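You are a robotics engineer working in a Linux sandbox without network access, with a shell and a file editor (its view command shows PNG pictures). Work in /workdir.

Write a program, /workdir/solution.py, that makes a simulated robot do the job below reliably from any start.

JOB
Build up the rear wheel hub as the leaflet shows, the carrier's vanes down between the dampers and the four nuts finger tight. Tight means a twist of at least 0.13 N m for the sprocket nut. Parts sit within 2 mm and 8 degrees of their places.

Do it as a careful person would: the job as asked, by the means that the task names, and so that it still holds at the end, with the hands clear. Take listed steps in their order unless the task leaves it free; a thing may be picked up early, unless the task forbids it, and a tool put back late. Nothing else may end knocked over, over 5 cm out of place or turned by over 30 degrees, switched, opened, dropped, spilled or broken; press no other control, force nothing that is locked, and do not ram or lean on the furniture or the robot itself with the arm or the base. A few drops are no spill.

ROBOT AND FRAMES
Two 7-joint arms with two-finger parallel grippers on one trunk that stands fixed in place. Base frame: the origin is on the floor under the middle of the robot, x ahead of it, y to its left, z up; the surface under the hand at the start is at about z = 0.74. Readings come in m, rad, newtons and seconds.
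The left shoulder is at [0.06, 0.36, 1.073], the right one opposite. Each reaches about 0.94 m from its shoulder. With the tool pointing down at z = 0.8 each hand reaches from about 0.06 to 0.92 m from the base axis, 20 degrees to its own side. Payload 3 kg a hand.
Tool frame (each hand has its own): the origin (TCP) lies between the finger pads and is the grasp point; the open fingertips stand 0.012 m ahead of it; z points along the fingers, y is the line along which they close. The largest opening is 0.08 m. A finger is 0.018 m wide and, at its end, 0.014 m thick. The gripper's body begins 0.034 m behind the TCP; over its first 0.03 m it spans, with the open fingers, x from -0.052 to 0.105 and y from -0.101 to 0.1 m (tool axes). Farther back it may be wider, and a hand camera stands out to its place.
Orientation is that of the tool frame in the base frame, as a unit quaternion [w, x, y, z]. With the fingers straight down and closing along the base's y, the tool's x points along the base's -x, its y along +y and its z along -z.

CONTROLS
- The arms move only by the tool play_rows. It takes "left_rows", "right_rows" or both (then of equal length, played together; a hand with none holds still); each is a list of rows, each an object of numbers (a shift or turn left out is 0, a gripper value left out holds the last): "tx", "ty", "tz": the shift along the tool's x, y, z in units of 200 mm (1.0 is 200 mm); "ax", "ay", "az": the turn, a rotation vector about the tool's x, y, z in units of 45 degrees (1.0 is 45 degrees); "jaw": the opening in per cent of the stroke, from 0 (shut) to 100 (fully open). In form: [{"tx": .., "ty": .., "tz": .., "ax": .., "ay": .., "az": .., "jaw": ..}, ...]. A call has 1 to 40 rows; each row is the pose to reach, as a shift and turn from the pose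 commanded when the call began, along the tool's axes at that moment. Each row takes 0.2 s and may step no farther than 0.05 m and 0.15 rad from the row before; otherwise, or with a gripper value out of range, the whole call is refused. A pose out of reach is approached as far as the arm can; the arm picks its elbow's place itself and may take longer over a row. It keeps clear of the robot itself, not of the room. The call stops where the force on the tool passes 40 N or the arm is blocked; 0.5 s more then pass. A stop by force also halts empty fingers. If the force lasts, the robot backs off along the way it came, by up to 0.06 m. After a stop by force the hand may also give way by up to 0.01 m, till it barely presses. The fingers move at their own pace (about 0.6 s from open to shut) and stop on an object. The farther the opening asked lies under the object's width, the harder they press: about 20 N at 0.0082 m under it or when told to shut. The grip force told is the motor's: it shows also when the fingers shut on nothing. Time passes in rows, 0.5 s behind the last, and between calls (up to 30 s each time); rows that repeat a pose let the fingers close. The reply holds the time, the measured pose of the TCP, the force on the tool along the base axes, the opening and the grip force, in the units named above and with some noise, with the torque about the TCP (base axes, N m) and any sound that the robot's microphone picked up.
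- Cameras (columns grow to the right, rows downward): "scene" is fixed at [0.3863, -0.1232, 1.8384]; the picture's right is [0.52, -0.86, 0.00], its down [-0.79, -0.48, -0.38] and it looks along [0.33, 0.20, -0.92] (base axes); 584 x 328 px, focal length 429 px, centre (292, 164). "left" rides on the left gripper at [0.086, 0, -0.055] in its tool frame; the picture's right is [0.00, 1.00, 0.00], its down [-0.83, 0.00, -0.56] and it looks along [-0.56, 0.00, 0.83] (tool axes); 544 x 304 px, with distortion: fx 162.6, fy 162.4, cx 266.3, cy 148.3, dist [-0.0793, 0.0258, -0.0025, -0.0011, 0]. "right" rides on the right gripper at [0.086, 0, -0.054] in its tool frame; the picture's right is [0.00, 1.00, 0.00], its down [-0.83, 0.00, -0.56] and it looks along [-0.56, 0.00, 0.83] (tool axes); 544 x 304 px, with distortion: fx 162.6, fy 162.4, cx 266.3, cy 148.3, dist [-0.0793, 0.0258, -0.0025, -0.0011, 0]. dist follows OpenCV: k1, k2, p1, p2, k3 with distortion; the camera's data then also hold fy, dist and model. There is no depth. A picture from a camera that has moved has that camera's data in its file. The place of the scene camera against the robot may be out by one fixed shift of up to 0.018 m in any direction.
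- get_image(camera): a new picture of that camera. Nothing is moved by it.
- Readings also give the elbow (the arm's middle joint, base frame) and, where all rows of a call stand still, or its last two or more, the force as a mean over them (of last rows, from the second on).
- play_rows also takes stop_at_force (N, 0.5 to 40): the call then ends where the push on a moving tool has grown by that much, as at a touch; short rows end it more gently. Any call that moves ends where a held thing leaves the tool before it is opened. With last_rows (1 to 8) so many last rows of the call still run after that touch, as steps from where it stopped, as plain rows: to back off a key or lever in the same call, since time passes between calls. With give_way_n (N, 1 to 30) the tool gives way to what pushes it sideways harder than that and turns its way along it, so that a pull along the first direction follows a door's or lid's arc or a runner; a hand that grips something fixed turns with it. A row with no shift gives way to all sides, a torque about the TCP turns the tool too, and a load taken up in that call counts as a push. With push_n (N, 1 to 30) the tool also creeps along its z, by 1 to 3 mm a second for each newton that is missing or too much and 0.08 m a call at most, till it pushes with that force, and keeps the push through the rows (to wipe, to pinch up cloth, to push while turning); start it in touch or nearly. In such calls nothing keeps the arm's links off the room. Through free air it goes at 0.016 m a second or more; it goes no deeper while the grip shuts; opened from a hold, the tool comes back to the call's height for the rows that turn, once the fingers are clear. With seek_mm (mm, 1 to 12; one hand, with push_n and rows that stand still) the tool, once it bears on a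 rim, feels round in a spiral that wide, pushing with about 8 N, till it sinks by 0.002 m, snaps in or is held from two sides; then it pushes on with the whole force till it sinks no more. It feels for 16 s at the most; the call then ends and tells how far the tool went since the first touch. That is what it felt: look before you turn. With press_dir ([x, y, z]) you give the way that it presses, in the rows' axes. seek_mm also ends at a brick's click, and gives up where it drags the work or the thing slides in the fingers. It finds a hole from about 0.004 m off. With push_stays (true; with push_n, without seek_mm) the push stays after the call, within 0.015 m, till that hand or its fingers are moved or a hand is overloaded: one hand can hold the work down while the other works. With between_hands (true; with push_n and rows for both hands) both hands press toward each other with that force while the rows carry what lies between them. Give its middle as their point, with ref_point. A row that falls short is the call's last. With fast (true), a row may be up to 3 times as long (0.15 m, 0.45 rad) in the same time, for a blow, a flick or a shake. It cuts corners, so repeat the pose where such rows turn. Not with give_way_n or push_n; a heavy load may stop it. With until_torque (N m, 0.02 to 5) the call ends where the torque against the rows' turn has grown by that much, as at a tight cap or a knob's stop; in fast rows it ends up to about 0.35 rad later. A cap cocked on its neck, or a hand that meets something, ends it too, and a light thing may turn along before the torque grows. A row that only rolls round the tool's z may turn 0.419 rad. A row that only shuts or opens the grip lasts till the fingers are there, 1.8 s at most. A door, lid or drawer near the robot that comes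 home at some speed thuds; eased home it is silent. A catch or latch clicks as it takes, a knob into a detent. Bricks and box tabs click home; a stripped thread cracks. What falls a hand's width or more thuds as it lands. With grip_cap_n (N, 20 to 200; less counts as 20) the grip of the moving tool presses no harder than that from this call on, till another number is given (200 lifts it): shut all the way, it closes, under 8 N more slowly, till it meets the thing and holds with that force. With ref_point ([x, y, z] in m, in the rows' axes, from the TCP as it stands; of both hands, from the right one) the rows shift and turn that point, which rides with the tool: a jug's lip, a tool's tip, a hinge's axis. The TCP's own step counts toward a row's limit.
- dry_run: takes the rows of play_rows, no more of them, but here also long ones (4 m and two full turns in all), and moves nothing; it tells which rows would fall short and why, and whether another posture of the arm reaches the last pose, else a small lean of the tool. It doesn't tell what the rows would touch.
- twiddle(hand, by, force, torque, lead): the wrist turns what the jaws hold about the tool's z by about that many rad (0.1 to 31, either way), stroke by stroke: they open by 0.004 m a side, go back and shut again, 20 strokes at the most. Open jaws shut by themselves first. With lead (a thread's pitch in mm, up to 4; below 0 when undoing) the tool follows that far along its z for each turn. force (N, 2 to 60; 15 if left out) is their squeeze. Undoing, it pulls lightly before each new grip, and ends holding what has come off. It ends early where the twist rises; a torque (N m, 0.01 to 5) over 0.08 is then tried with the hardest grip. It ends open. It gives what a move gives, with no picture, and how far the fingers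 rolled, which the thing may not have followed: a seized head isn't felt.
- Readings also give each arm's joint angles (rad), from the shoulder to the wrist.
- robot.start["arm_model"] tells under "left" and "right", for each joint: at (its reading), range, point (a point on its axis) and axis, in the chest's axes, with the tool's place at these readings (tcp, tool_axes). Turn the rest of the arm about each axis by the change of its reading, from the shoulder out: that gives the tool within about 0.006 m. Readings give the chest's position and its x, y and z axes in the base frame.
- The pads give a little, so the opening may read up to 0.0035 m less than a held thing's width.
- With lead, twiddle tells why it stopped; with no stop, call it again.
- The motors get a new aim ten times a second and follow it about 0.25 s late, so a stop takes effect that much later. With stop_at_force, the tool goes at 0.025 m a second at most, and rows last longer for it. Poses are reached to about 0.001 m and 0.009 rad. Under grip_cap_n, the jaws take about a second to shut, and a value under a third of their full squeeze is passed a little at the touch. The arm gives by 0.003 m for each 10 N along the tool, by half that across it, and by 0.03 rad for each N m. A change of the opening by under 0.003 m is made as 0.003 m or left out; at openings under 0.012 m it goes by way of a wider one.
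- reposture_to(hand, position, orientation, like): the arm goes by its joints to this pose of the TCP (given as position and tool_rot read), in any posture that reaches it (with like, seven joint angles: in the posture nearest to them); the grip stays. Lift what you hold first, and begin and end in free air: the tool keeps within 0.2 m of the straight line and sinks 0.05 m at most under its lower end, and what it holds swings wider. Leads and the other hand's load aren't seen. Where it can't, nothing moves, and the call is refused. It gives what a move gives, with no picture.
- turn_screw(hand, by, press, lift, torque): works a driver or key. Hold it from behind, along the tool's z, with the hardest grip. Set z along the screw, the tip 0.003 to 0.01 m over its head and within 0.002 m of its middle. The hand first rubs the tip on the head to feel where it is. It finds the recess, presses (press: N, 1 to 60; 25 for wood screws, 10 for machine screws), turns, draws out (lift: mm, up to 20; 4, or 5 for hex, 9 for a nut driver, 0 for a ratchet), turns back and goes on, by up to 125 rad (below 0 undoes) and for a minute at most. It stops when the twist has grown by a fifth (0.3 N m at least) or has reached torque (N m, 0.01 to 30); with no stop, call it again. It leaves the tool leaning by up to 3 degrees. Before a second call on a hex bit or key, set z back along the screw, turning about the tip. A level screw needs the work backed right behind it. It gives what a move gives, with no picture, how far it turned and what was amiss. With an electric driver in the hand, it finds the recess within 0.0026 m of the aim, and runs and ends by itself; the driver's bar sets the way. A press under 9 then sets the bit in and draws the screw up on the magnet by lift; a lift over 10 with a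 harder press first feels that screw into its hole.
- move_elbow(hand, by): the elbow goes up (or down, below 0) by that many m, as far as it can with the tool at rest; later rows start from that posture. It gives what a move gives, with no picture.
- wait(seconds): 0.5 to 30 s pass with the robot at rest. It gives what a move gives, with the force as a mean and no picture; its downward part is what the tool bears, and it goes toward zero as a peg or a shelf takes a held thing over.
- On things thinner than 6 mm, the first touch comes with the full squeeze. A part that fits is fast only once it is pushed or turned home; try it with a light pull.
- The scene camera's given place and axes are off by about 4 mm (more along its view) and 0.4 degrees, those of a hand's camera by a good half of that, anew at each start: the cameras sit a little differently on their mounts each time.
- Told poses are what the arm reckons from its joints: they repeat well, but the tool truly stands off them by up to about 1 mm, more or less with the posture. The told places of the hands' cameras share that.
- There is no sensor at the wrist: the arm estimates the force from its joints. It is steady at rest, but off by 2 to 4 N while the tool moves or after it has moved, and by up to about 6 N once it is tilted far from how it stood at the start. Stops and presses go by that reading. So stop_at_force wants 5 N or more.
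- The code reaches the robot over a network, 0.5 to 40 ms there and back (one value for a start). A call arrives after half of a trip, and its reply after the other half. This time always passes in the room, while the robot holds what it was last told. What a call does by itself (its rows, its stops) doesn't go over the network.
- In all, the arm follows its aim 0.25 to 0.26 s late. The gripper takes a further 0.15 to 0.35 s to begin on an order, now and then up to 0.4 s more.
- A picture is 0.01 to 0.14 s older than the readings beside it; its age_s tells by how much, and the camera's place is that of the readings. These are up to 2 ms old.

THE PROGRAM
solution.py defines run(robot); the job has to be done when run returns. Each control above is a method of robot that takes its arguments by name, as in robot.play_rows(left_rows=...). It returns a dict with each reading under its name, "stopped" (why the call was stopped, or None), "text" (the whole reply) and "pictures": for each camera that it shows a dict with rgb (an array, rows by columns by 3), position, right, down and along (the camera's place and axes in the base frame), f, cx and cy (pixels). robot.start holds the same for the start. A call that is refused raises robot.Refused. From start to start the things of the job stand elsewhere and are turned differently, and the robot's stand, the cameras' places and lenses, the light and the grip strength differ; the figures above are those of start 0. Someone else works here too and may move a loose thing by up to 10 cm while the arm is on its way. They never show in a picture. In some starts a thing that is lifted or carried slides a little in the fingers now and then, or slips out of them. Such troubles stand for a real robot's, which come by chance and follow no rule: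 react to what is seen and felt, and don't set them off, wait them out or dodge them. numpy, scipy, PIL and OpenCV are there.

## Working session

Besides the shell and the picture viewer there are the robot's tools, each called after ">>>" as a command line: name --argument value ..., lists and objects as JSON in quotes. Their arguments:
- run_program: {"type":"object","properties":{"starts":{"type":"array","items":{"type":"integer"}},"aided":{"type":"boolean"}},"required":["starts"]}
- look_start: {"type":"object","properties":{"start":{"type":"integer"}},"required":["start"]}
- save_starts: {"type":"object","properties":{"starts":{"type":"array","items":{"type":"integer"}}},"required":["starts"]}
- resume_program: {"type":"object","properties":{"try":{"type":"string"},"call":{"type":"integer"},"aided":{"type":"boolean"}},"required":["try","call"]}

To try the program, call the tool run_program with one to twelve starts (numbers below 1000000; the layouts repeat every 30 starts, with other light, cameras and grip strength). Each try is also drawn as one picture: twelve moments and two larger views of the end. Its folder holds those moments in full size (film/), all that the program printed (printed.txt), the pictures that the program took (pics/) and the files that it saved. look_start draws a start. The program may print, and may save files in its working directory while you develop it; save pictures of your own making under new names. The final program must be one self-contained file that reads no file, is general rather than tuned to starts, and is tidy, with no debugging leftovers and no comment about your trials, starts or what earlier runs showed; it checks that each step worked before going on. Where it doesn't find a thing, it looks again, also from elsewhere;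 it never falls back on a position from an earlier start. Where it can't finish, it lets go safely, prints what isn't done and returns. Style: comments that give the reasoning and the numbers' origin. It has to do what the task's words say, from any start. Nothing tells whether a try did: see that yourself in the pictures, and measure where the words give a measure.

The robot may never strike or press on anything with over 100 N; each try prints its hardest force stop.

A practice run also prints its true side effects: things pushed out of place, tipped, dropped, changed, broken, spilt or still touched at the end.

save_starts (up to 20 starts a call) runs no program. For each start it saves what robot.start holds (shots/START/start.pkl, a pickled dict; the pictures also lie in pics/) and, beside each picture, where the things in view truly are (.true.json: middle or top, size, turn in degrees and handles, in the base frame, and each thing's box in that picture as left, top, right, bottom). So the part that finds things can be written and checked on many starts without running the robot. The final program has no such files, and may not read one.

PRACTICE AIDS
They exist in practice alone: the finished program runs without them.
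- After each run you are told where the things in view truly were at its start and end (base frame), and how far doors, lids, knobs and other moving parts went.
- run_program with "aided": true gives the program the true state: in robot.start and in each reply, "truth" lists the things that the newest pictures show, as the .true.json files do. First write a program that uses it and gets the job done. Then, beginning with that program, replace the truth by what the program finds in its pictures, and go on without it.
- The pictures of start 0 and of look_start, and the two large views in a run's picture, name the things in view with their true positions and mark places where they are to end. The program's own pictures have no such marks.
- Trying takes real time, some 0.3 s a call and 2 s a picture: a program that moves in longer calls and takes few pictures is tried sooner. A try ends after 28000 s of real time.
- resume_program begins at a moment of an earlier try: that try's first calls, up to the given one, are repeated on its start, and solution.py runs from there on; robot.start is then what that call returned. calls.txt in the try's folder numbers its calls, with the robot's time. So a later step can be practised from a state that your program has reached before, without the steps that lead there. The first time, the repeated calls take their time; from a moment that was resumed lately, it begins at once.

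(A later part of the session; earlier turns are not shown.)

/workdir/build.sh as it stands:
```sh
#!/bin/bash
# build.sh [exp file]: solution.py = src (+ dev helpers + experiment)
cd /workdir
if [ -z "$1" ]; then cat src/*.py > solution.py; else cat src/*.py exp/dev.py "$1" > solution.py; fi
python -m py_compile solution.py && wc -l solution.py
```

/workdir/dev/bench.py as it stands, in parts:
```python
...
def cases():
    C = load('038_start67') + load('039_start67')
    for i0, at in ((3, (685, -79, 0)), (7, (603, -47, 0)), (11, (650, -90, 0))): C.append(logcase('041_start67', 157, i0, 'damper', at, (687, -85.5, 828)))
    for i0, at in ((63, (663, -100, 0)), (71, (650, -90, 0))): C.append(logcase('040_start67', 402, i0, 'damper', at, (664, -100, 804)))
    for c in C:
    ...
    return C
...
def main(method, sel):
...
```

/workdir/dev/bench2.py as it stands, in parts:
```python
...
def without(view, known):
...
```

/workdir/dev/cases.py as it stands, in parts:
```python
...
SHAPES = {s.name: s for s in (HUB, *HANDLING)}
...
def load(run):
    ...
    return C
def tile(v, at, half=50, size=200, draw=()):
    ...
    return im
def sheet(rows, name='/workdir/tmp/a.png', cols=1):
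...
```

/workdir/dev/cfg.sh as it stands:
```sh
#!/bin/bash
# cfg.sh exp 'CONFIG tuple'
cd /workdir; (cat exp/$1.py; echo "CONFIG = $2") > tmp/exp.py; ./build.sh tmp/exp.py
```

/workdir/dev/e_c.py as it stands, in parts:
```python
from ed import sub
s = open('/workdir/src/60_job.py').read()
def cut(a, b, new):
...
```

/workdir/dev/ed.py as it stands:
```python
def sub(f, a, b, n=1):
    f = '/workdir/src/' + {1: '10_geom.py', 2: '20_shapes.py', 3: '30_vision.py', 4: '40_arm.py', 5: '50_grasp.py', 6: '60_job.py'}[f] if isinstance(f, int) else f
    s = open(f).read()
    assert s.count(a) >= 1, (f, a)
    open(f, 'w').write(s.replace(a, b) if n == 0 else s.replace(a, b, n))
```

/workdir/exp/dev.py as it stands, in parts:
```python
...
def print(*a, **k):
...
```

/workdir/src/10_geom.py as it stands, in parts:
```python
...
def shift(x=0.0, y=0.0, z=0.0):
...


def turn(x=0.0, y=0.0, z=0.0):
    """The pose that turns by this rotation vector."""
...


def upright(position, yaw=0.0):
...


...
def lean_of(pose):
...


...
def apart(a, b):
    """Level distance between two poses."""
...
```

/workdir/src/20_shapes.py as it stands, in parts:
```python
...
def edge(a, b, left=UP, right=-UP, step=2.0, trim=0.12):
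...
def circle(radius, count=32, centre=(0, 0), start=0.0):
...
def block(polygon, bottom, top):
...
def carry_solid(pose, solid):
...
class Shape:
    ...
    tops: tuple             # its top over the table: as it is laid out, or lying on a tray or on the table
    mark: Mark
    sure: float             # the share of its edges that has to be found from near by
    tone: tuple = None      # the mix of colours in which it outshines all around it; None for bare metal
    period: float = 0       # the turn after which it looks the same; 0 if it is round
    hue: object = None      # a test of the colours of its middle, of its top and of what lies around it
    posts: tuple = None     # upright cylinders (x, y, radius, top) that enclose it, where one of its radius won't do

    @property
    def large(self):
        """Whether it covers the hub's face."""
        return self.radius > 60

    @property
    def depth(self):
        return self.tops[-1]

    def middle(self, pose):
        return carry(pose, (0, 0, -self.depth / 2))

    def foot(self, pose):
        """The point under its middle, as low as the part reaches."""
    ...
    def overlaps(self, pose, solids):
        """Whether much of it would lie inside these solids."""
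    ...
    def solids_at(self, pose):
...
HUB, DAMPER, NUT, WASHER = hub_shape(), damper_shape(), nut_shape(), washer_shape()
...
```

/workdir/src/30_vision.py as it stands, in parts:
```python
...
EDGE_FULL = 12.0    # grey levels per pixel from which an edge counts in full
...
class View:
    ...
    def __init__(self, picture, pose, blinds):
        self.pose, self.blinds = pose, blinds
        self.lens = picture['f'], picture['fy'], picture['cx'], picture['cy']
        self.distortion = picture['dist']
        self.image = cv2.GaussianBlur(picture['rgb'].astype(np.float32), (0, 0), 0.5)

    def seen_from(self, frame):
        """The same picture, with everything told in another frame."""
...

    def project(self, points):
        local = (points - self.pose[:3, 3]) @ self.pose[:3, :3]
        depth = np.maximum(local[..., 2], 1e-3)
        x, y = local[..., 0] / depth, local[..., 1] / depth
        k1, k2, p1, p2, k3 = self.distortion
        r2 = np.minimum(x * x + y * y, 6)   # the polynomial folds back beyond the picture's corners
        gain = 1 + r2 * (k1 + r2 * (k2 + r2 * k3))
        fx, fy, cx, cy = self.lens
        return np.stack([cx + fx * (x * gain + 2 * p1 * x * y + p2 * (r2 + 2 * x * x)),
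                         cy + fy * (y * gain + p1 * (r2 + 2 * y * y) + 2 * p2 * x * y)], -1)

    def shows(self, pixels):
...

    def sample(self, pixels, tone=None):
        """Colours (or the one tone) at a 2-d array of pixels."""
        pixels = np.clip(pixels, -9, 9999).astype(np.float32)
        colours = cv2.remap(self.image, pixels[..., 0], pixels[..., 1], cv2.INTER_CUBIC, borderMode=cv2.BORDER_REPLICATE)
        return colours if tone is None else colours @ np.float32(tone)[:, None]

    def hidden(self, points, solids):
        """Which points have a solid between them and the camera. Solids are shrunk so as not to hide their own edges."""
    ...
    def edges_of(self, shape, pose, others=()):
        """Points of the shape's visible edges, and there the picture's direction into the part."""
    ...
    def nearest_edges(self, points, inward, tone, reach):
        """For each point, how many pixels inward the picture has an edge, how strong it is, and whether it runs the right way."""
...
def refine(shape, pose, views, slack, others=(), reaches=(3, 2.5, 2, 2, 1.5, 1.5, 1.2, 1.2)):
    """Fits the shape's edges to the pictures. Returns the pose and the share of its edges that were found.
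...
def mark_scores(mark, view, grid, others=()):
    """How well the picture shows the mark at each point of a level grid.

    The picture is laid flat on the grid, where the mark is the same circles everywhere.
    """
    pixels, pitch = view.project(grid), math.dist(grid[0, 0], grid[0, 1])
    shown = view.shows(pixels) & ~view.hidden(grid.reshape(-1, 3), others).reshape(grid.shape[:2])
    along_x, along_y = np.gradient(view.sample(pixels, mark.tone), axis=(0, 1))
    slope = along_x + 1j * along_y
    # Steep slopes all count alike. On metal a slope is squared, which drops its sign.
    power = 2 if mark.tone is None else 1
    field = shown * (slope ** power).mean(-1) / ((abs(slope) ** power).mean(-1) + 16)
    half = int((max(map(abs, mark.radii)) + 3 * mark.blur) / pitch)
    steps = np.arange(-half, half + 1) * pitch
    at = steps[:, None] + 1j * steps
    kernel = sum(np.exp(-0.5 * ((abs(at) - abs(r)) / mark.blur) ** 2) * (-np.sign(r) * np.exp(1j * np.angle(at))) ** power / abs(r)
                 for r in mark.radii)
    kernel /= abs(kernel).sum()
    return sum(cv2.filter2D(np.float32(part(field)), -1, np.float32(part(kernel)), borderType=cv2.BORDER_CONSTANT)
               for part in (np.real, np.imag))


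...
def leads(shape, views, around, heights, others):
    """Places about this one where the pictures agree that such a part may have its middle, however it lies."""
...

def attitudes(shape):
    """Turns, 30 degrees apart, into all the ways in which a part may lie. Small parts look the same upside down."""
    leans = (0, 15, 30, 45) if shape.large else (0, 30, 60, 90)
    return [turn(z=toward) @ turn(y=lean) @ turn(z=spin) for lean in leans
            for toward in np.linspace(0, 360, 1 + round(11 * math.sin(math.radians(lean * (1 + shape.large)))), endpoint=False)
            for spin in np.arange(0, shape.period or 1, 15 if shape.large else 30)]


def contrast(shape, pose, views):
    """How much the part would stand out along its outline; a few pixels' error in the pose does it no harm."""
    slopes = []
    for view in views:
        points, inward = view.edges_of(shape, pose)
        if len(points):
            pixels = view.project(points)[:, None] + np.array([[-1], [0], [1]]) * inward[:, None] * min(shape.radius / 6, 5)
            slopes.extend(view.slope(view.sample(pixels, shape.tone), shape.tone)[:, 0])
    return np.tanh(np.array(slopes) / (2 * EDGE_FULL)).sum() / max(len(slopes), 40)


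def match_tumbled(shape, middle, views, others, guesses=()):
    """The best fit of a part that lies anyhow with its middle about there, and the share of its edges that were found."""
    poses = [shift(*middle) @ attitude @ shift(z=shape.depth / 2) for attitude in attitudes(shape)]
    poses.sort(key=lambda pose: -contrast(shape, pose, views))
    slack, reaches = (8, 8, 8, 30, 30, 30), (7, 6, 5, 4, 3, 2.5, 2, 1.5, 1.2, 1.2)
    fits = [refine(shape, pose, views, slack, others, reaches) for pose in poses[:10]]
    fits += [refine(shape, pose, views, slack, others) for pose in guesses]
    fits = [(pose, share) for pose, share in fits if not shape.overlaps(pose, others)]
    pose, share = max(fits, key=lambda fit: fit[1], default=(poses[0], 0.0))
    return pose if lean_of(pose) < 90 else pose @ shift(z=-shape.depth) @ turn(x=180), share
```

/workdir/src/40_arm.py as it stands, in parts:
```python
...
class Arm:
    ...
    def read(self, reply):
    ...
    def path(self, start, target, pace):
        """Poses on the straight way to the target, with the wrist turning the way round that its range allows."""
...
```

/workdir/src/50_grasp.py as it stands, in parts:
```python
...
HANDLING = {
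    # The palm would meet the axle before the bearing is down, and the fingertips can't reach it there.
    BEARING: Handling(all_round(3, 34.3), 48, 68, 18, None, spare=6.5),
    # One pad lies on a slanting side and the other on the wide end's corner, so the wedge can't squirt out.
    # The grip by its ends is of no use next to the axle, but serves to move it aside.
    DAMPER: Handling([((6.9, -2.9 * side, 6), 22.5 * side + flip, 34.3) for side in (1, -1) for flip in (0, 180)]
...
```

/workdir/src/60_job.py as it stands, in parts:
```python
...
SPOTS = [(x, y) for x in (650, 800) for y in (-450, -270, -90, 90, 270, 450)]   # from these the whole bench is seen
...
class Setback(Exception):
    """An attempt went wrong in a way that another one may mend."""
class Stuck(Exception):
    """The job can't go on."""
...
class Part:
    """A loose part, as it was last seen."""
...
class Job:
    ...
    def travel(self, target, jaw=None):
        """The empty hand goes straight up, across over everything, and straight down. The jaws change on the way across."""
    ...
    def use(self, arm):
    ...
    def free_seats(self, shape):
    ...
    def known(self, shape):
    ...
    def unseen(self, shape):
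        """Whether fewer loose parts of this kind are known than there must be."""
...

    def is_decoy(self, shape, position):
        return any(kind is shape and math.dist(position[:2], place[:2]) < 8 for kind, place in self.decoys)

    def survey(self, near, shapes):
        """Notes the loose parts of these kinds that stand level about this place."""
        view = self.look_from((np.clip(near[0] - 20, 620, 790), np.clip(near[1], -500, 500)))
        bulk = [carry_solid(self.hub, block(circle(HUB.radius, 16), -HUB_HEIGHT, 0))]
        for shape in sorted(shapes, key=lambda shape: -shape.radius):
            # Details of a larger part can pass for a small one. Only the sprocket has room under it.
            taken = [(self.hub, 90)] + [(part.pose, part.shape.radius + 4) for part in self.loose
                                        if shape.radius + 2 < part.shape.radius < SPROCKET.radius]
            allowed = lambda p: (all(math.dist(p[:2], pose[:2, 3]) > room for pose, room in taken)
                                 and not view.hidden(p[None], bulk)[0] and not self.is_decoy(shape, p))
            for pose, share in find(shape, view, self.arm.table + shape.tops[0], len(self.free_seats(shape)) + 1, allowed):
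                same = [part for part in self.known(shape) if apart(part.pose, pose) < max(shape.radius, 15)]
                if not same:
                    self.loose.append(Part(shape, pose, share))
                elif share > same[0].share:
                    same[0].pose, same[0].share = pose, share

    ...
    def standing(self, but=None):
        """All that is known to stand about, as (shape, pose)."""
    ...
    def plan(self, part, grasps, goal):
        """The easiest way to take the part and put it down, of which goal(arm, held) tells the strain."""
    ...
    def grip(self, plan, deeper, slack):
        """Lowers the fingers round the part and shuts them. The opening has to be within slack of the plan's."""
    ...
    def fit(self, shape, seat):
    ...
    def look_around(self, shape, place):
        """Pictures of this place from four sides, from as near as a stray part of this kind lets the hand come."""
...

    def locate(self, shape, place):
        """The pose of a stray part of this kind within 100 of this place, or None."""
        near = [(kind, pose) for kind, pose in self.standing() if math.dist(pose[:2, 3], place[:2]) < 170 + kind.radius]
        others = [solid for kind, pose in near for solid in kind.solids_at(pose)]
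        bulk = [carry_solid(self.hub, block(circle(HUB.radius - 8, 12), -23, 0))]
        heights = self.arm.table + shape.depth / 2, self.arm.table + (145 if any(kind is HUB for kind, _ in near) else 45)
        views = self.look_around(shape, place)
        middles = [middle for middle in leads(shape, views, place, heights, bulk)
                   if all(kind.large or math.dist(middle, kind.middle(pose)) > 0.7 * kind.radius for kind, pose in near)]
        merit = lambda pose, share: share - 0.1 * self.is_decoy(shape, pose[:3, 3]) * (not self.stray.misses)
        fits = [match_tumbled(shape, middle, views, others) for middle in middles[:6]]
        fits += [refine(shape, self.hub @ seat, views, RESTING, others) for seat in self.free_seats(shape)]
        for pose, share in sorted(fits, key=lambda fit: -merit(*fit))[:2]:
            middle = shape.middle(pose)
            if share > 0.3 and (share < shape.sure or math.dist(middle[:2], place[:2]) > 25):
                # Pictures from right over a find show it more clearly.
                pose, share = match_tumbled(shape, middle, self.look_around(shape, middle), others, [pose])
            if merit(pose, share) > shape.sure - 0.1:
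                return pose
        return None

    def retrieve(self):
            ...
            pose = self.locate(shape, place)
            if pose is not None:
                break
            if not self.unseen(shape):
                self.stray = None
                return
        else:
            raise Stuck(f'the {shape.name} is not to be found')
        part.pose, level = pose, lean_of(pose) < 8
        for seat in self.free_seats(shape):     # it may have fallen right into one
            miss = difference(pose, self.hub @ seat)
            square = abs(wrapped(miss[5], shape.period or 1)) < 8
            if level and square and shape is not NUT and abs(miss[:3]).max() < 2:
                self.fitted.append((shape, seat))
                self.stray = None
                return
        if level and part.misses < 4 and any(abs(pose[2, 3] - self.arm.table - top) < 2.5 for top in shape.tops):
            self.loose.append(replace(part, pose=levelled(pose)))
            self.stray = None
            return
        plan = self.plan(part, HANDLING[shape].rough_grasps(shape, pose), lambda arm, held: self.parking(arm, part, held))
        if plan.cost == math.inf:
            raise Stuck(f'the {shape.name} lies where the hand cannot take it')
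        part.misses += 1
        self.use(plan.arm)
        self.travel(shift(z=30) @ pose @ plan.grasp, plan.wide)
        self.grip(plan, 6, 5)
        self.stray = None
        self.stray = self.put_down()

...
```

```bash
cd /workdir/dev; cat > e_.py <<'EOF'
from ed import sub
import re
sub(3, '''        self.image = cv2.GaussianBlur(picture['rgb'].astype(np.float32), (0, 0), 0.5)
''', '''        self.image = cv2.GaussianBlur(picture['rgb'].astype(np.float32), (0, 0), 0.5)
        self.accounted = np.zeros(self.image.shape[:2], np.uint8)
''')
sub(3, '''    def project(self, points):''', '''    def without(self, things):
        """The same picture, in which the edges of these things (shape, pose) are accounted for."""
        view, solids = copy.copy(self), [solid for shape, pose in things for solid in shape.solids_at(pose)]
        view.accounted = self.accounted.copy()
        for shape, pose in things:
            points, inward = self.edges_of(shape, pose, solids)
            ends = self.project(points)[:, None] + inward[:, None, ::-1] * [(2.5, -2.5), (-2.5, 2.5)]
            cv2.polylines(view.accounted, list(np.int32(np.rint(ends))), False, 1, 3)
        return view

    def project(self, points):''')
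sub(3, '''    def sample(self, pixels, tone=None):''', '''    def novel(self, pixels):
        """Which of a 2-d array of pixels may tell of something new."""
        return self.shows(pixels) & (cv2.remap(self.accounted, np.float32(pixels), None, cv2.INTER_NEAREST) == 0)

    def sample(self, pixels, tone=None):''')
sub(3, "shown = view.shows(pixels) & ~view.hidden(grid", "shown = view.novel(pixels) & ~view.hidden(grid")
s = open('/workdir/src/30_vision.py').read()
i = s.index('def attitudes(shape):')
s = s[:i] + '''def attitudes(shape):
    """Turns, 30 degrees apart or less, into all the ways in which a part may lie. Small parts look the same upside down."""
    return [turn(z=toward) @ turn(y=lean) @ turn(z=spin) for lean in np.linspace(0, shape.steepest, 4)
            for toward in np.linspace(0, 360, 1 + round(11 * math.sin(math.radians(lean * 90 / shape.steepest))), endpoint=False)
            for spin in np.arange(0, shape.period or 1, 15 if shape.large else 30)]


def roughly(shape, pose, views):
    """How much the part would stand out along its outline, shifted to where it does so most; and that pose."""
    steps = np.linspace(-1, 1, 5) * min(shape.radius / 2, 11)
    shifts = np.stack(np.meshgrid(steps, steps, steps), -1).reshape(-1, 3)
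    score, count = np.zeros(len(shifts)), 0
    for view in views:
        points, inward = view.edges_of(shape, pose)
        every = 1 + len(points) // 40
        if len(points):
            moves = view.project(pose[:3, 3] + shifts) - view.project(pose[:3, 3])
            pixels, across = view.project(points[::every]) + moves[:, None], inward[::every] * min(shape.radius / 6, 5)
            rise = view.sample(pixels + across, shape.tone) - view.sample(pixels - across, shape.tone)
            slope = abs(rise).mean(-1) if shape.tone is None else rise[..., 0]
            score += (np.tanh(slope / (2 * EDGE_FULL)) * view.novel(pixels)).sum(1)
            count += len(across)
    return score.max() / max(count, 40), shift(*shifts[score.argmax()]) @ pose


def match_tumbled(shape, middle, views, others, guesses=()):
    """The best fit of a part that lies anyhow with its middle about there, and the share of its edges that were found."""
    starts = [roughly(shape, shift(*middle) @ attitude @ shift(z=shape.depth / 2), views) for attitude in attitudes(shape)]
    poses = [pose for _, pose in sorted(starts, key=lambda start: -start[0]) if not shape.overlaps(pose, others)]
    slack, reaches = (8, 8, 8, 30, 30, 30), (7, 6, 5, 4, 3, 2.5, 2, 1.5, 1.2, 1.2)
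    fits = [refine(shape, pose, views, slack, others, reaches) for pose in poses[:10]]
    fits += [refine(shape, pose, views, slack, others) for pose in guesses]
    fits = [(pose if lean_of(pose) < 90 else pose @ shift(z=-shape.depth) @ turn(x=180), share) for pose, share in fits]
    fits = [(pose, share) for pose, share in fits if lean_of(pose) < shape.steepest + 15 and not shape.overlaps(pose, others)]
    return max(fits, key=lambda fit: fit[1], default=(starts[0][1], 0.0))
'''
open('/workdir/src/30_vision.py', 'w').write(s)
sub(2, '''    def middle(self, pose):''', '''    @property
    def steepest(self):
        """How far it may come to lean; a flat part doesn't stay on its edge."""
        return 45 if self.depth < self.radius / 2 else 90

    def middle(self, pose):''')
s = open('/workdir/src/60_job.py').read()
i, j = s.index('    def locate(self'), s.index("        part.pose, level = pose, lean_of(pose) < 8")
s = s[:i] + '''    def locate(self, shape, place, merit):
        """The best fit of a stray part of this kind within 100 of this place."""
        near = [(kind, pose) for kind, pose in self.standing() if math.dist(pose[:2, 3], place[:2]) < 170 + kind.radius]
        others = [solid for kind, pose in near for solid in kind.solids_at(pose)]
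        bulk = [carry_solid(self.hub, block(circle(HUB.radius - 8, 12), -23, 0))]
        posts, tray = self.posts(), self.arm.table + 12

        def possible(middle):
            """It has to rest on something, and to be no part that is known."""
            under = [top for x, y, radius, top in posts if math.dist((x, y), middle[:2]) < radius + shape.radius / 2]
            return (middle[2] < max([tray, *under]) + min(shape.radius, 40)
                    and all(kind.large or math.dist(middle, kind.middle(pose)) > 0.7 * kind.radius for kind, pose in near))

        # What is lost right over a seat falls into it, or hangs on the way there.
        views, fits = self.look_around(shape, place), [(upright((*place[:2], tray)), 0.0)]
        for seat in self.free_seats(shape):
            if math.dist((self.hub @ seat)[:2, 3], place[:2]) < 15:
                poses = [self.hub @ seat @ shift(z=height) for height in np.linspace(0, HANDLING[shape].entry, 3)]
                fits += [match_tumbled(shape, shape.middle(pose), views, others, [pose]) for pose in poses]
        # Next to its like, a part only stands out once their edges are left aside.
        for pictures in (views, [view.without(near) for view in views]):
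            for middle in list(filter(possible, leads(shape, pictures, place, (tray - 12 + shape.depth / 2, tray + 135), bulk)))[:5]:
                if max(map(merit, fits)) < 0.75:
                    fits.append(match_tumbled(shape, middle, pictures, others))
        pose, share = max(fits, key=merit)
        middle = shape.middle(pose)
        if share > 0.3 and (share < 0.7 or math.dist(middle[:2], place[:2]) > 25):      # it shows best from right over it
            return match_tumbled(shape, middle, self.look_around(shape, middle), others, [pose])
        return pose, share

    def track_down(self, part):
        """The pose of a stray part. It is sought where it was lost and then all over the bench; the longer that takes, the
        fainter a find will do. None, if all parts of its kind are known after all."""
        shape, lost, fits = part.shape, part.shape.middle(part.pose)[:2], []
        merit = lambda fit: fit[1] - 0.05 * self.letdowns(shape, shape.middle(fit[0])) - math.dist(fit[0][:2, 3], lost) / 3000
        places = sorted([*SPOTS, *circle(40, 3, self.hub[:2, 3])], key=lambda spot: math.dist(spot, lost))
        for count, place in enumerate([lost, *places]):
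            fits.append(self.locate(shape, place, merit))
            best = max(fits, key=merit)
            if merit(best) > min(shape.sure, part.share - 0.1) - 0.02 * count:
                part.share = best[1]
                return best[0]
            if not self.unseen(shape):
                return None
        raise Stuck(f'the {shape.name} is not to be found')

    def retrieve(self):
        """Finds the stray part, and makes it ready to be taken."""
        part, shape = self.stray, self.stray.shape
        pose = self.track_down(part)
        if pose is None:
            self.stray = None
            return
''' + s[j:]
open('/workdir/src/60_job.py', 'w').write(s)
sub(6, '''    def is_decoy(self, shape, position):
        return any(kind is shape and math.dist(position[:2], place[:2]) < 8 for kind, place in self.decoys)
''', '''    def letdowns(self, shape, position):
        """How often such a part has been expected here in vain."""
        return sum(kind is shape and math.dist(position[:2], place[:2]) < 8 for kind, place in self.decoys)
''')
sub(6, "not self.is_decoy(shape, p))", "not self.letdowns(shape, p))")
sub(6, '''        self.grip(plan, 6, 5)
        self.stray = None
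''', '''        self.decoys.append((shape, shape.middle(pose)))     # till the fingers have hold of it
        self.grip(plan, 6, 5)
        self.decoys.pop()
        self.stray = None
''')
sub(6, '''        if plan.cost == math.inf:
            raise Stuck(f'the {shape.name} lies where the hand cannot take it')
        part.misses += 1
        self.use(plan.arm)
        self.travel(shift(z=30) @ pose @ plan.grasp, plan.wide)
        self.decoys.append((shape, shape.middle(pose)))     # till the fingers have hold of it
''', '''        self.decoys.append((shape, shape.middle(pose)))     # till the fingers have hold of it
        part.misses += 1
        if plan.cost == math.inf:
            raise Setback(f'the {shape.name} is seen where the hand cannot take it')
        self.use(plan.arm)
        self.travel(shift(z=30) @ pose @ plan.grasp, plan.wide)
''')
EOF
python e_.py; sed -i "s/v.tool = e\['pose'\]\(.*\)$/v.tool = e['pose']\1; v.accounted = np.zeros(v.image.shape[:2], np.uint8)/" cases.py; grep -n 'accounted' cases.py; grep -n 'def logview' -A6 lib.py
cat > bench3.py <<'EOF'
from bench import *
def new(c):
    job = Job.__new__(Job); job.hub = c['hub']; job.fitted = [(SHAPES[n], p) for n, p in c['fitted']]
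    job.loose = [Part(k, p) for k, p in c['known'][len(job.fitted):]]; job.decoys = []
    class A: table = c['table']
    job.arm = A; job.look_around = lambda shape, place: c['views']
    out = []
    global match_tumbled
    import cases as M
    mt = M.match_tumbled
    def spy(shape, middle, *a):
        T, q = mt(shape, middle, *a); out.append((middle, T, q)); return T, q
    M.match_tumbled = spy
    job.locate(c['shape'], c['at'], lambda f: f[1])
    M.match_tumbled = mt
    return out
main(new, list(map(int, sys.argv[1:])))
EOF
export OMP_NUM_THREADS=1; python bench3.py 0 2 3 4 5 6 8 9 10 11 12 13 > ../tmp/n1.txt 2>&1 & python bench3.py 14 16 17 18 19 20 21 > ../tmp/n2.txt 2>&1; wait; cat ../tmp/n1.txt ../tmp/n2.txt
```

```text
6:    v = View.__new__(View); v.pose, v.blinds, v.lens, v.distortion, v.image, v.tool = e['pose'], e['blinds'], e['lens'], e['dist'], e['image'].astype(np.float32), e['tool']; v.accounted = np.zeros(v.image.shape[:2], np.uint8)
32:def logview(e):
33-    v = View.__new__(View); v.pose, v.blinds, v.lens, v.distortion, v.image, v.tool = e['pose'].copy(), e['blinds'], e['lens'], e['dist'], e['image'].astype(np.float32), e['tool']
34-    return v
35-def getlog(run): return pickle.load(open(glob.glob('/workdir/runs/%s*/log.pkl' % run)[0], 'rb'))
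0 damp 9s #0(690,51,752)L1 d3 q0.87
2 damp 13s #0(690,52,753)L0 d1 q0.98 #1(690,52,753)L0 d0 q0.98
3 damp 61s #10(618,-189,748)L73 d1 q0.42 #5(618,-189,748)L72 d6 q0.42 #9(600,-201,754)L36 d16 q0.41
4 damp 20s #0(600,-45,813)L16 d9 q0.75 #1(600,-45,813)L16 d3 q0.75 #2(600,-45,813)L16 d15 q0.75
5 coll 11s #0(800,-184,751)L0 d5 q0.92
6 nut 9s #0(730,89,746)L0 d0 q0.81
8 wash 24s #2(746,84,747)L32 d1 q0.84 #0(733,159,749)L29 d7 q0.45 #1(736,96,756)L50 d11 q0.40
9 wash 28s #2(746,84,747)L32 d1 q0.78 #3(746,84,747)L32 d0 q0.78 #0(730,89,749)L9 d1 q0.47
10 wash 35s #7(719,-70,849)L48 d13 q0.46 #13(719,-70,849)L48 d1 q0.42 #11(736,-141,762)L49 d15 q0.39
11 wash 22s #1(656,66,742)L4 d0 q0.78 #0(656,66,742)L4 d1 q0.78
12 wash 23s #2(656,66,741)L7 d0 q0.78 #3(656,66,741)L6 d0 q0.78 #0(622,-27,816)L0 d3 q0.00
13 nut 40s #4(589,-193,746)L87 d12 q0.46 #8(741,-157,748)L62 d3 q0.45 #10(617,-167,761)L79 d8 q0.45
14 nut 26s #0(669,46,745)L5 d1 q0.72 #5(669,46,745)L5 d1 q0.72 #8(740,99,742)L67 d4 q0.43
16 coll 27s #10(592,-154,741)L88 d15 q0.54 #4(601,-153,753)L81 d5 q0.52 #7(702,-155,743)L78 d12 q0.41
17 damp 63s #3(700,-117,761)L89 d12 q0.56 #10(700,-117,761)L89 d0 q0.56 #8(687,-85,828)L0 d3 q0.55
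18 damp 90s #8(687,-85,828)L0 d5 q0.69 #13(687,-85,828)L0 d0 q0.68 #5(675,9,772)L83 d4 q0.62
19 damp 66s #6(687,-85,828)L0 d5 q0.68 #10(687,-85,828)L0 d0 q0.68 #1(693,11,761)L77 d11 q0.45
20 damp 76s #0(663,-100,803)L3 d1 q0.70 #3(663,-100,803)L4 d8 q0.70 #1(663,-100,803)L3 d12 q0.69
21 damp 57s #0(663,-100,804)L3 d9 q0.72 #4(599,-199,754)L33 d13 q0.47 #1(664,-162,753)L84 d20 q0.41
```

```bash
cd /workdir/dev; cat > t1.py <<'EOF'
from bench import *
C = cases(); c = C[3]
near = c['known']; others = [s for k, p in near for s in k.solids_at(p) if apart(p, c['hub']) < 100]
views = c['views']
m = np.array([623, -99, 811.])
starts = sorted([roughly(DAMPER, shift(*m) @ a @ shift(z=12), views) for a in attitudes(DAMPER)], key=lambda s: -s[0])
res = []
for sc, p in starts[:25]:
    T, q = refine(DAMPER, p, views, (8, 8, 8, 30, 30, 30), others, (7, 6, 5, 4, 3, 2.5, 2, 1.5, 1.2, 1.2))
    print('%.2f' % sc, DAMPER.overlaps(p, others), np.round(DAMPER.middle(p)), '->', np.round(DAMPER.middle(T)), 'L%.0f q%.2f' % (lean_of(T), q), DAMPER.overlaps(T, others)); res.append((q, T))
T = max(res, key=lambda r: r[0])[1]
sheet([[tile(v, m, 60, 300, [(DAMPER, T, (255, 0, 0))]) for v in views]])
EOF
python t1.py
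```

```text
0.61 False [623. -99. 811.] -> [ 623. -100.  812.] L83 q0.42 False
0.60 False [623. -99. 811.] -> [ 623. -100.  812.] L96 q0.44 False
0.58 False [623. -99. 806.] -> [ 624. -101.  805.] L82 q0.30 False
0.57 False [623. -99. 811.] -> [ 623. -100.  812.] L97 q0.42 False
0.56 False [ 628. -104.  811.] -> [ 629. -104.  808.] L90 q0.36 False
0.55 False [623. -99. 811.] -> [ 623. -101.  811.] L86 q0.21 False
0.54 True [612. -94. 800.] -> [615. -98. 801.] L92 q0.29 False
0.54 False [623. -99. 816.] -> [623. -99. 814.] L61 q0.19 False
0.54 False [623. -99. 811.] -> [624. -99. 811.] L90 q0.25 False
0.54 False [623. -99. 811.] -> [ 623. -100.  812.] L83 q0.43 False
0.54 False [618. -94. 806.] -> [616. -96. 806.] L98 q0.20 False
0.54 False [623. -99. 811.] -> [624. -99. 813.] L59 q0.22 False
0.53 False [ 628. -104.  811.] -> [ 629. -104.  810.] L80 q0.20 False
0.53 False [618. -94. 811.] -> [615. -95. 808.] L94 q0.24 False
0.53 False [618. -94. 806.] -> [617. -96. 808.] L96 q0.26 False
0.53 False [612. -88. 806.] -> [611. -86. 806.] L87 q0.19 False
0.53 False [618. -94. 811.] -> [615. -94. 811.] L56 q0.24 False
0.53 False [618. -99. 806.] -> [617. -99. 807.] L61 q0.25 False
0.52 False [623. -99. 811.] -> [623. -99. 813.] L61 q0.27 False
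0.52 False [623. -99. 806.] -> [ 625. -100.  806.] L98 q0.31 False
0.52 False [623. -99. 811.] -> [624. -99. 811.] L93 q0.22 False
0.51 True [623. -99. 800.] -> [624. -99. 802.] L60 q0.23 False
0.51 False [ 628. -104.  811.] -> [ 629. -103.  807.] L87 q0.33 False
0.51 False [623. -99. 816.] -> [ 624. -100.  814.] L73 q0.30 False
0.51 False [ 628. -104.  816.] -> [ 628. -105.  814.] L62 q0.28 False
```

View /workdir/tmp/a.png

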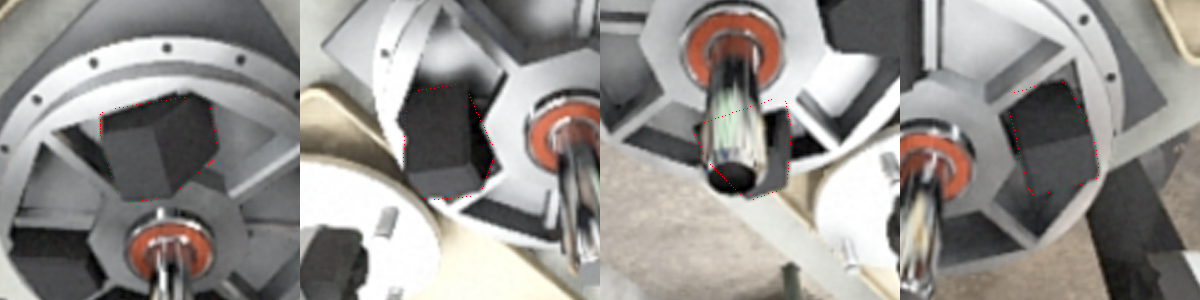

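```bash
cd /workdir/dev; cat > bench4.py <<'EOF'
from bench import *
import cases as M
def new(c):
    job = Job.__new__(Job); job.hub = c['hub']; job.fitted = [(SHAPES[n], p) for n, p in c['fitted']]
    job.loose = [Part(k, p) for k, p in c['known'][len(job.fitted):]]; job.decoys = []
    class A: table = c['table']
    job.arm = A; job.look_around = lambda shape, place: c['views']
    out = []; mt = M.match_tumbled
    def spy(shape, middle, *a):
        T, q = mt(shape, middle, *a); out.append((middle, T, q)); return T, q
    M.match_tumbled = spy
    job.locate(c['shape'], c['at'], lambda f: 0.1 * f[1])
    M.match_tumbled = mt
    return out
C = cases()
for i in map(int, sys.argv[1:]): pickle.dump(new(C[i]), open('/workdir/tmp/res%d.pkl' % i, 'wb'))
EOF
export OMP_NUM_THREADS=1; timeout 560 python bench4.py 0 2 3 4 5 6 8 9 10 11 12 13 & timeout 560 python bench4.py 14 15 16 17 18 19 20 21; wait; ls ../tmp/res*.pkl | wc -l
```

```text
12
```

```bash
cd /workdir/dev; ls ../tmp/res*.pkl; cat > t2.py <<'EOF'
from bench import *
C = cases()
TRUE = {0:[(690,51,752)],2:[(690,52,753),(616,132,758)],3:[(623,-100,812)],4:[(690,51,752),(600,-45,813),(623,-100,812)],5:[(800,-184,751)],6:[(730,89,746)],8:[(746,84,747)],9:[(746,84,747),(757,169,752)],11:[(656,66,742)],12:[(656,66,742)],14:[(669,46,745)],15:[(703,60,745),(669,46,745)],17:[(687,-85,828)],18:[(687,-85,828)],19:[(687,-85,828)],20:[(663,-100,804)],21:[(663,-100,804)]}
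def feats(shape, T, views, others):
    con, loose, inner, per = [], [], [], []
    for v in views:
        p, n = v.edges_of(shape, T, others)
        if len(p) < 3: continue
        u = v.project(p)[:, None]; a = n[:, None] * 2.5
        rise = v.sample(u + a, shape.tone) - v.sample(u - a, shape.tone)
        sl = (abs(rise).mean(-1) if shape.tone is None else rise[..., 0])[:, 0]
        con.extend(np.tanh(sl / 24)); off, st, straight = v.nearest_edges(p, n, shape.tone, 2.0)
        loose.extend((st > 3) & straight & (abs(off) < 1.5))
        per.append(len(p))
    return np.sum(con) / max(len(con), 20), np.sum(loose) / max(len(loose), 20), per
for i, c in enumerate(C):
    f = '/workdir/tmp/res%d.pkl' % i
    if not os.path.exists(f): continue
    shape = c['shape']; others = [s for k, p in c['known'] for s in k.solids_at(p) if math.dist(p[:2, 3], c['at'][:2]) < 200]
    seen = []; rows = []
    for m, T, q in sorted(pickle.load(open(f, 'rb')), key=lambda r: -r[2]):
        mid = shape.middle(T)
        if q < 0.3 or any(math.dist(mid, s) < 5 for s in seen): continue
        seen.append(mid); con, loose, per = feats(shape, T, c['views'], others)
        print(i, shape.name[:4], 'TRUE ' if any(math.dist(mid, t) < 4 for t in TRUE.get(i, [])) else '     ', np.round(mid), 'L%.0f q%.2f con %.2f loose %.2f' % (lean_of(T), q, con, loose), per)
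c = C[3]; others = [s for k, p in c['known'] for s in k.solids_at(p) if apart(p, c['hub']) < 100]
T, q = match_tumbled(DAMPER, np.array([623, -99, 811.]), c['views'], others); print(q, feats(DAMPER, T, c['views'], others))
EOF
python t2.py
```

```text
../tmp/res0.pkl
../tmp/res14.pkl
../tmp/res15.pkl
../tmp/res16.pkl
../tmp/res17.pkl
../tmp/res18.pkl
../tmp/res19.pkl
../tmp/res2.pkl
../tmp/res3.pkl
../tmp/res4.pkl
../tmp/res5.pkl
../tmp/res6.pkl
0 damp TRUE  [690.  51. 753.] L2 q0.87 con 0.79 loose 0.88 [79, 78, 81, 80]
0 damp       [693. -19. 769.] L86 q0.34 con 0.49 loose 0.47 [56, 34, 33]
2 damp TRUE  [690.  52. 753.] L1 q0.98 con 0.98 loose 0.98 [73, 78, 78, 78]
2 damp TRUE  [618. 132. 758.] L85 q0.53 con 0.86 loose 0.62 [62, 79, 80, 67]
2 damp       [703.   6. 768.] L45 q0.45 con 0.59 loose 0.53 [41, 61, 78, 71]
2 damp       [705.   0. 773.] L46 q0.42 con 0.62 loose 0.52 [43, 54, 66, 57]
2 damp       [626.  20. 762.] L75 q0.31 con 0.44 loose 0.40 [28, 66, 79, 42]
3 damp       [ 618. -189.  749.] L73 q0.42 con 0.50 loose 0.48 [34, 50, 19, 29]
3 damp       [ 601. -201.  754.] L37 q0.41 con 0.37 loose 0.45 [20, 61, 58, 45]
3 damp TRUE  [ 623. -100.  812.] L84 q0.41 con 0.69 loose 0.51 [76, 77, 34, 72]
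3 damp       [ 665. -164.  751.] L81 q0.34 con 0.46 loose 0.44 [45, 14, 22, 69]
3 damp       [ 681. -166.  754.] L83 q0.33 con 0.66 loose 0.36 [45, 24, 32, 67]
4 damp TRUE  [691.  52. 753.] L1 q0.92 con 0.96 loose 0.92 [48, 80, 26, 64]
4 damp       [701.   1. 776.] L44 q0.86 con 0.82 loose 0.86 [20, 37, 53, 51]
4 damp TRUE  [601. -46. 813.] L17 q0.75 con 0.81 loose 0.79 [73, 55, 78, 55]
4 damp TRUE  [ 623. -100.  811.] L87 q0.47 con 0.84 loose 0.59 [79, 70, 45, 78]
4 damp       [597.  -0. 775.] L72 q0.34 con 0.50 loose 0.42 [35, 53, 48, 18]
4 damp       [590.   4. 789.] L85 q0.32 con 0.45 loose 0.31 [58, 77, 64, 41]
5 coll TRUE  [ 800. -185.  751.] L0 q0.92 con 0.94 loose 0.97 [64, 64, 64, 64]
5 coll       [ 711. -208.  752.] L22 q0.32 con 0.73 loose 0.37 [33, 25, 32, 33]
5 coll       [ 702. -200.  744.] L53 q0.32 con 0.74 loose 0.44 [36, 17, 27, 40]
6 nut TRUE  [730.  89. 746.] L0 q0.81 con 0.92 loose 0.85 [60, 60, 60, 60]
6 nut       [824. 156. 750.] L23 q0.49 con 0.94 loose 0.67 [44, 29, 43]
6 nut       [705.  49. 749.] L78 q0.41 con 0.49 loose 0.31 [47, 60, 60, 40]
6 nut       [630. 135. 751.] L77 q0.36 con 0.59 loose 0.40 [60, 18, 60, 60]
6 nut       [687.  63. 749.] L66 q0.33 con 0.46 loose 0.20 [60, 40, 48, 60]
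6 nut       [707.  57. 744.] L68 q0.32 con 0.71 loose 0.36 [60, 60, 60, 60]
14 nut TRUE  [669.  46. 746.] L5 q0.72 con 0.86 loose 0.84 [44, 60, 60, 60]
14 nut       [741.  99. 742.] L67 q0.43 con 0.70 loose 0.52 [40, 60, 60, 51]
14 nut       [691.   2. 784.] L75 q0.41 con 0.67 loose 0.47 [14, 38, 40, 47]
14 nut       [705.  28. 745.] L81 q0.32 con 0.70 loose 0.48 [29, 48, 38, 34]
14 nut       [590. 114. 753.] L52 q0.32 con 0.73 loose 0.48 [60, 60, 48, 60]
15 nut TRUE  [703.  61. 746.] L1 q0.90 con 0.94 loose 0.95 [60, 60, 60, 60]
15 nut TRUE  [669.  46. 746.] L1 q0.76 con 0.83 loose 0.82 [49, 60, 60, 60]
15 nut       [630.  98. 743.] L89 q0.40 con 0.65 loose 0.49 [40, 40, 60, 40]
15 nut       [666.  18. 793.] L76 q0.39 con 0.64 loose 0.50 [27, 60, 40, 60]
15 nut       [730.  96. 749.] L57 q0.38 con 0.71 loose 0.49 [40, 60, 60, 60]
16 coll       [ 593. -155.  741.] L88 q0.54 con 0.76 loose 0.67 [46, 68]
16 coll       [ 602. -153.  753.] L82 q0.52 con 0.69 loose 0.54 [62, 68]
16 coll       [ 703. -156.  743.] L79 q0.41 con 0.62 loose 0.43 [66, 68, 46]
16 coll       [ 750. -156.  743.] L78 q0.40 con 0.70 loose 0.50 [26, 68, 68, 46]
16 coll       [ 760. -156.  742.] L78 q0.39 con 0.69 loose 0.47 [34, 68, 68, 46]
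17 damp       [ 700. -117.  762.] L90 q0.56 con 0.69 loose 0.56 [3, 35, 30, 28]
17 damp TRUE  [687. -86. 828.] L0 q0.55 con 0.57 loose 0.58 [79, 80, 81, 80]
17 damp       [ 656. -165.  752.] L72 q0.34 con 0.58 loose 0.32 [5, 47, 43, 54]
17 damp       [705.   5. 761.] L81 q0.34 con 0.61 loose 0.50 [46, 44, 68]
17 damp       [ 647. -164.  753.] L76 q0.31 con 0.37 loose 0.24 [5, 47, 41, 42]
17 damp       [ 688. -167.  752.] L89 q0.31 con 0.40 loose 0.32 [29, 62, 71, 66]
17 damp       [ 686. -169.  744.] L87 q0.30 con 0.50 loose 0.30 [20, 57, 64, 67]
18 damp TRUE  [687. -85. 828.] L1 q0.69 con 0.69 loose 0.74 [16, 21, 78, 79]
18 damp       [675.  10. 772.] L84 q0.62 con 0.77 loose 0.53 [38, 10, 30]
18 damp       [671.  18. 764.] L89 q0.39 con 0.50 loose 0.46 [43, 8, 45]
18 damp       [605. -45. 811.] L57 q0.37 con 0.42 loose 0.47 [78, 65, 60, 77]
18 damp       [614. -28. 810.] L61 q0.33 con 0.43 loose 0.38 [77, 80, 59, 77]
18 damp       [586.  -8. 767.] L59 q0.32 con 0.44 loose 0.34 [51, 39, 4, 30]
19 damp TRUE  [687. -85. 828.] L1 q0.68 con 0.67 loose 0.70 [62, 80, 79, 78]
19 damp       [693.  11. 761.] L77 q0.45 con 0.67 loose 0.46 [45, 16, 9, 39]
19 damp       [ 600. -201.  755.] L30 q0.42 con 0.62 loose 0.49 [57, 54, 43, 46]
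19 damp       [ 681. -170.  751.] L72 q0.35 con 0.40 loose 0.44 [18, 46, 52, 66]
19 damp       [ 658. -155.  762.] L62 q0.32 con 0.47 loose 0.44 [34, 79, 77, 64]
19 damp       [601. -41. 802.] L54 q0.31 con 0.51 loose 0.42 [43, 53, 45, 53]
0.437984496124031 (np.float32(0.66075057), np.float64(0.45161290322580644), [79, 68, 31, 70])
```

```bash
cd /workdir/dev; cat > e_.py <<'EOF'
from ed import sub
sub(3, '''    """The best fit of a part that lies anyhow with its middle about there, and the share of its edges that were found."""
    starts''', '''    """The best fit of a part that lies anyhow with its middle about there, and the share of its edges that were found."""
    def in_sight(pose):
        """A few edges match anywhere, so a pose counts for less if much of it would be hidden."""
        whole = len(views) * max(len(view.edges_of(shape, pose)[0]) for view in views)
        return min(1.0, sum(len(view.edges_of(shape, pose, others)[0]) for view in views) / (0.8 * whole + 1))

    starts''')
sub(3, '''    fits = [(pose, share) for pose, share in fits if lean_of(pose) < shape.steepest + 15 and not shape.overlaps(pose, others)]
''', '''    fits = [(pose, share * in_sight(pose)) for pose, share in fits
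            if lean_of(pose) < shape.steepest + 15 and not shape.overlaps(pose, others)]
''')
sub(6, "if merit(best) > min(shape.sure, part.share - 0.1) - 0.02 * count:", "if merit(best) > max(0.3, min(0.5, shape.sure, part.share - 0.1) - 0.04 * count):")
EOF
python e_.py; cd ..; dev/cfg.sh slips "'037_start67', 155, dict(damper=[30, 60, None, 15, None, 100, None, 45, None, 0]), 'damper'"
```

```text
1746 solution.py
```

>>> resume_program --try "037_start67" --call 155

```text
start 67: the program ran to its end; ended at 1362 s after 421 calls; force stops 0; side effects: none; picture: runs/042_start67/film.png
truly, at the start (base frame, m): rear wheel hub middle [0.842, -0.056, 0.803], turned -85.0 degrees; wheel bearing middle [0.657, -0.385, 0.751], turned 124.0 degrees; rubber damper middle [0.627, 0.347, 0.756], turned 0.0 degrees; rubber damper middle [0.627, 0.279, 0.756], turned -6.0 degrees; rubber damper middle [0.627, 0.211, 0.756], turned 7.0 degrees; rubber damper middle [0.627, 0.143, 0.756], turned -2.0 degrees; rubber damper middle [0.693, 0.365, 0.756], turned -138.0 degrees; rubber damper middle [0.679, 0.293, 0.756], turned -21.0 degrees; rubber damper middle [0.695, 0.211, 0.756], turned 7.0 degrees; rubber damper middle [0.69, 0.128, 0.756], turned -65.0 degrees; sprocket carrier middle [0.656, -0.236, 0.767], turned -90.0 degrees; gold sprocket middle [0.786, -0.367, 0.767], turned -90.0 degrees; steel washer middle [0.825, 0.335, 0.753], turned -90.0 degrees; steel washer middle [0.825, 0.275, 0.753], turned -90.0 degrees; steel washer middle [0.825, 0.215, 0.753], turned -90.0 degrees; steel washer middle [0.825, 0.155, 0.753], turned -90.0 degrees
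truly, at the end (base frame, m): rear wheel hub middle [0.644, -0.061, 0.803], turned -86.0 degrees; wheel bearing middle [0.644, -0.061, 0.807], turned -167.0 degrees; rubber damper middle [0.63, -0.102, 0.804], turned -108.0 degrees; rubber damper middle [0.624, -0.021, 0.804], turned 116.0 degrees; rubber damper middle [0.657, -0.019, 0.804], turned 72.0 degrees; rubber damper middle [0.683, -0.041, 0.804], turned 27.0 degrees; rubber damper middle [0.686, -0.075, 0.804], turned -19.0 degrees; rubber damper middle [0.602, -0.047, 0.804], turned 162.0 degrees; rubber damper middle [0.604, -0.081, 0.804], turned -154.0 degrees; rubber damper middle [0.664, -0.1, 0.804], turned -64.0 degrees; sprocket carrier middle [0.656, -0.236, 0.767], turned -90.0 degrees; gold sprocket middle [0.786, -0.367, 0.767], turned -90.0 degrees; steel washer middle [0.825, 0.335, 0.753], turned -90.0 degrees; steel washer middle [0.825, 0.275, 0.753], turned -90.0 degrees; steel washer middle [0.825, 0.215, 0.753], turned -90.0 degrees; steel washer middle [0.825, 0.155, 0.753], turned -90.0 degrees
Trying again to fit a damper: DROP 30 at [685. -80. 846.]
Trying again to fit a damper: DROP 60 at [ 722. -113.  838.]
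Trying again to fit a damper: DROP 15 at [624.  -7. 838.]
Trying again to fit a damper: DROP 100 at [694. -28. 844.]
Trying again to fit a damper: stopped in row 19 (left hand): the held thing left the tool; the commanded pose is now the measured one
Trying again to fit a damper: the damper lies awkwardly
Trying again to fit a damper: DROP 0 at [605. -81. 837.]
real 954 s, sim 1362 s, 576 calls, 109 looks
```

```bash
cd /workdir; grep -E '>>>|== fit|rough plan|tumbled.*q (0\.[4-9]|1\.)' runs/042_start67/trace.txt | cut -c1-130; grep '== fit' runs/037_start67/trace.txt | cut -c1-60
```

```text
== fit damper [ 17. -41.   9.] call 157 real 1 loose hub0 bea0 dam5 car1 spr1 was4 nut4 col1
>>> Trying again to fit a damper: DROP 30 at [685. -80. 846.]
   fit#15 damper tumbled 3 [ 800. -127.  752.] -> [ 800.9 -130.2  752.2] lean 1 q 0.92
   fit#27 damper tumbled 7 [ 801. -130.  752.] -> [ 800.8 -130.3  752.4] lean 0 q 0.84
== fit damper [ 17. -41.   9.] call 201 real 67 loose hub0 bea0 dam5 car1 spr1 was4 nut4 col1
>>> Trying again to fit a damper: DROP 60 at [ 722. -113.  838.]
   fit#44 damper tumbled 15 [772. -88. 752.] -> [767.9 -86.1 752.5] lean 0 q 1.00
   fit#56 damper tumbled 19 [768. -86. 753.] -> [767.9 -86.2 752.2] lean 0 q 0.98
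== fit damper [ 17. -41.   9.] call 244 real 129 loose hub0 bea0 dam5 car1 spr1 was4 nut4 col1
== fit damper [-17.  41.   9.] call 262 real 145 loose hub0 bea0 dam4 car1 spr1 was4 nut4 col1
>>> Trying again to fit a damper: DROP 15 at [624.  -7. 838.]
   fit#80 damper tumbled 31 [625. -18. 812.] -> [623.7 -20.1 811.1] lean 44 q 0.61
   fit#168 damper tumbled 31 [628. -18. 815.] -> [623.9 -19.2 811.6] lean 45 q 0.49
   fit#191 damper tumbled 35 [624. -20. 811.] -> [623.7 -20.  811. ] lean 46 q 0.60
   rough plan cost 24.5 left [621. -21. 832.] yaw -78 lean 0 width 40.1 wide 52
   fit#202 damper tumbled 39 [623. 148. 755.] -> [624.2 145.5 756.7] lean 1 q 0.99
== fit damper [-17.  41.   9.] call 326 real 327 loose hub0 bea0 dam4 car1 spr1 was4 nut4 col1
== fit damper [-17. -41.   9.] call 344 real 345 loose hub0 bea0 dam3 car1 spr1 was4 nut4 col1
>>> Trying again to fit a damper: DROP 100 at [694. -28. 844.]
   fit#226 damper tumbled 51 [740. -14. 752.] -> [737.5 -12.9 752.2] lean 0 q 0.93
   fit#238 damper tumbled 55 [737. -13. 752.] -> [737.6 -13.1 752.2] lean 1 q 0.83
== fit damper [-17. -41.   9.] call 387 real 412 loose hub0 bea0 dam3 car1 spr1 was4 nut4 col1
== fit damper [-41.  17.   9.] call 409 real 435 loose hub0 bea0 dam2 car1 spr1 was4 nut4 col1
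>>> Trying again to fit a damper: stopped in row 19 (left hand): the held thing left the tool; the commanded pose is now the measu
   fit#522 damper tumbled 75 [ 721. -146.  752.] -> [ 721.7 -148.5  741.9] lean 7 q 0.41
   fit#555 damper tumbled 75 [562.  40. 767.] -> [545.2  50.6 752.2] lean 1 q 0.86
   fit#567 damper tumbled 79 [545.  51. 752.] -> [546.5  51.2 753. ] lean 1 q 0.95
== fit damper [-41.  17.   9.] call 473 real 744 loose hub0 bea0 dam2 car1 spr1 was4 nut4 col1
== fit damper [-41. -17.   9.] call 494 real 761 loose hub0 bea0 dam1 car1 spr1 was4 nut4 col1
>>> Trying again to fit a damper: the damper lies awkwardly
   fit#586 damper tumbled 88 [742.  -9. 752.] -> [737.5 -13.1 752.3] lean 0 q 0.85
   rough plan cost 13.7 left [738. -13. 775.] yaw -140 lean 0 width 27.6 wide 48
   fit#597 damper tumbled 92 [691. 132. 758.] -> [689.2 128.1 757.3] lean 1 q 0.96
== fit damper [-41. -17.   9.] call 536 real 824 loose hub0 bea0 dam1 car1 spr1 was4 nut4 col1
>>> Trying again to fit a damper: DROP 0 at [605. -81. 837.]
   fit#615 damper tumbled 100 [605. -80. 804.] -> [604.1 -81.  804.6] lean 1 q 0.57
   fit#627 damper tumbled 100 [605. -80. 816.] -> [603.6 -79.6 815.3] lean 3 q 0.44
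   fit#639 damper tumbled 100 [605. -80. 829.] -> [603.6 -79.6 815.3] lean 3 q 0.43
   fit#672 damper tumbled 100 [609. -89. 809.] -> [604.9 -82.3 804.9] lean 73 q 0.42
   fit#754 damper tumbled 104 [604. -81. 805.] -> [604.1 -81.  804.4] lean 2 q 0.56
>>> real 954 s, sim 1362 s, 576 calls, 109 looks
== fit bearing [0. 0. 7.] call 59 real 239 loose hub0 bea1 d
== fit damper [41. 17.  9.] call 82 real 265 loose hub0 bea0
== fit damper [ 41. -17.   9.] call 107 real 293 loose hub0 
== fit damper [17. 41.  9.] call 131 real 325 loose hub0 bea
== fit damper [ 17. -41.   9.] call 155 real 352 loose hub0 
== fit damper [-17.  41.   9.] call 181 real 381 loose hub0 
== fit damper [-17. -41.   9.] call 207 real 412 loose hub0 
== fit damper [-41.  17.   9.] call 230 real 441 loose hub0 
== fit damper [-41. -17.   9.] call 256 real 473 loose hub0 
== fit carrier [ 0.  0. 16.] call 280 real 506 loose hub0 be
== fit sprocket [ 0.  0. 22.] call 307 real 541 loose hub0 b
== fit washer [54.  0. 26.] call 332 real 580 loose hub0 bea
== fit washer [ 0. 54. 26.] call 355 real 613 loose hub0 bea
== fit washer [-54.   0.  26.] call 380 real 644 loose hub0 
== fit washer [ -0. -54.  26.] call 405 real 677 loose hub0 
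== fit nut [54.  0. 37.] call 427 real 709 loose hub0 bea0 d
== fit nut [ 0. 54. 37.] call 519 real 909 loose hub0 bea0 d
== fit nut [-54.   0.  37.] call 614 real 1070 loose hub0 be
== fit nut [ -0. -54.  37.] call 706 real 1240 loose hub0 be
== fit collar [ 0.  0. 51.] call 801 real 1437 loose hub0 be
```

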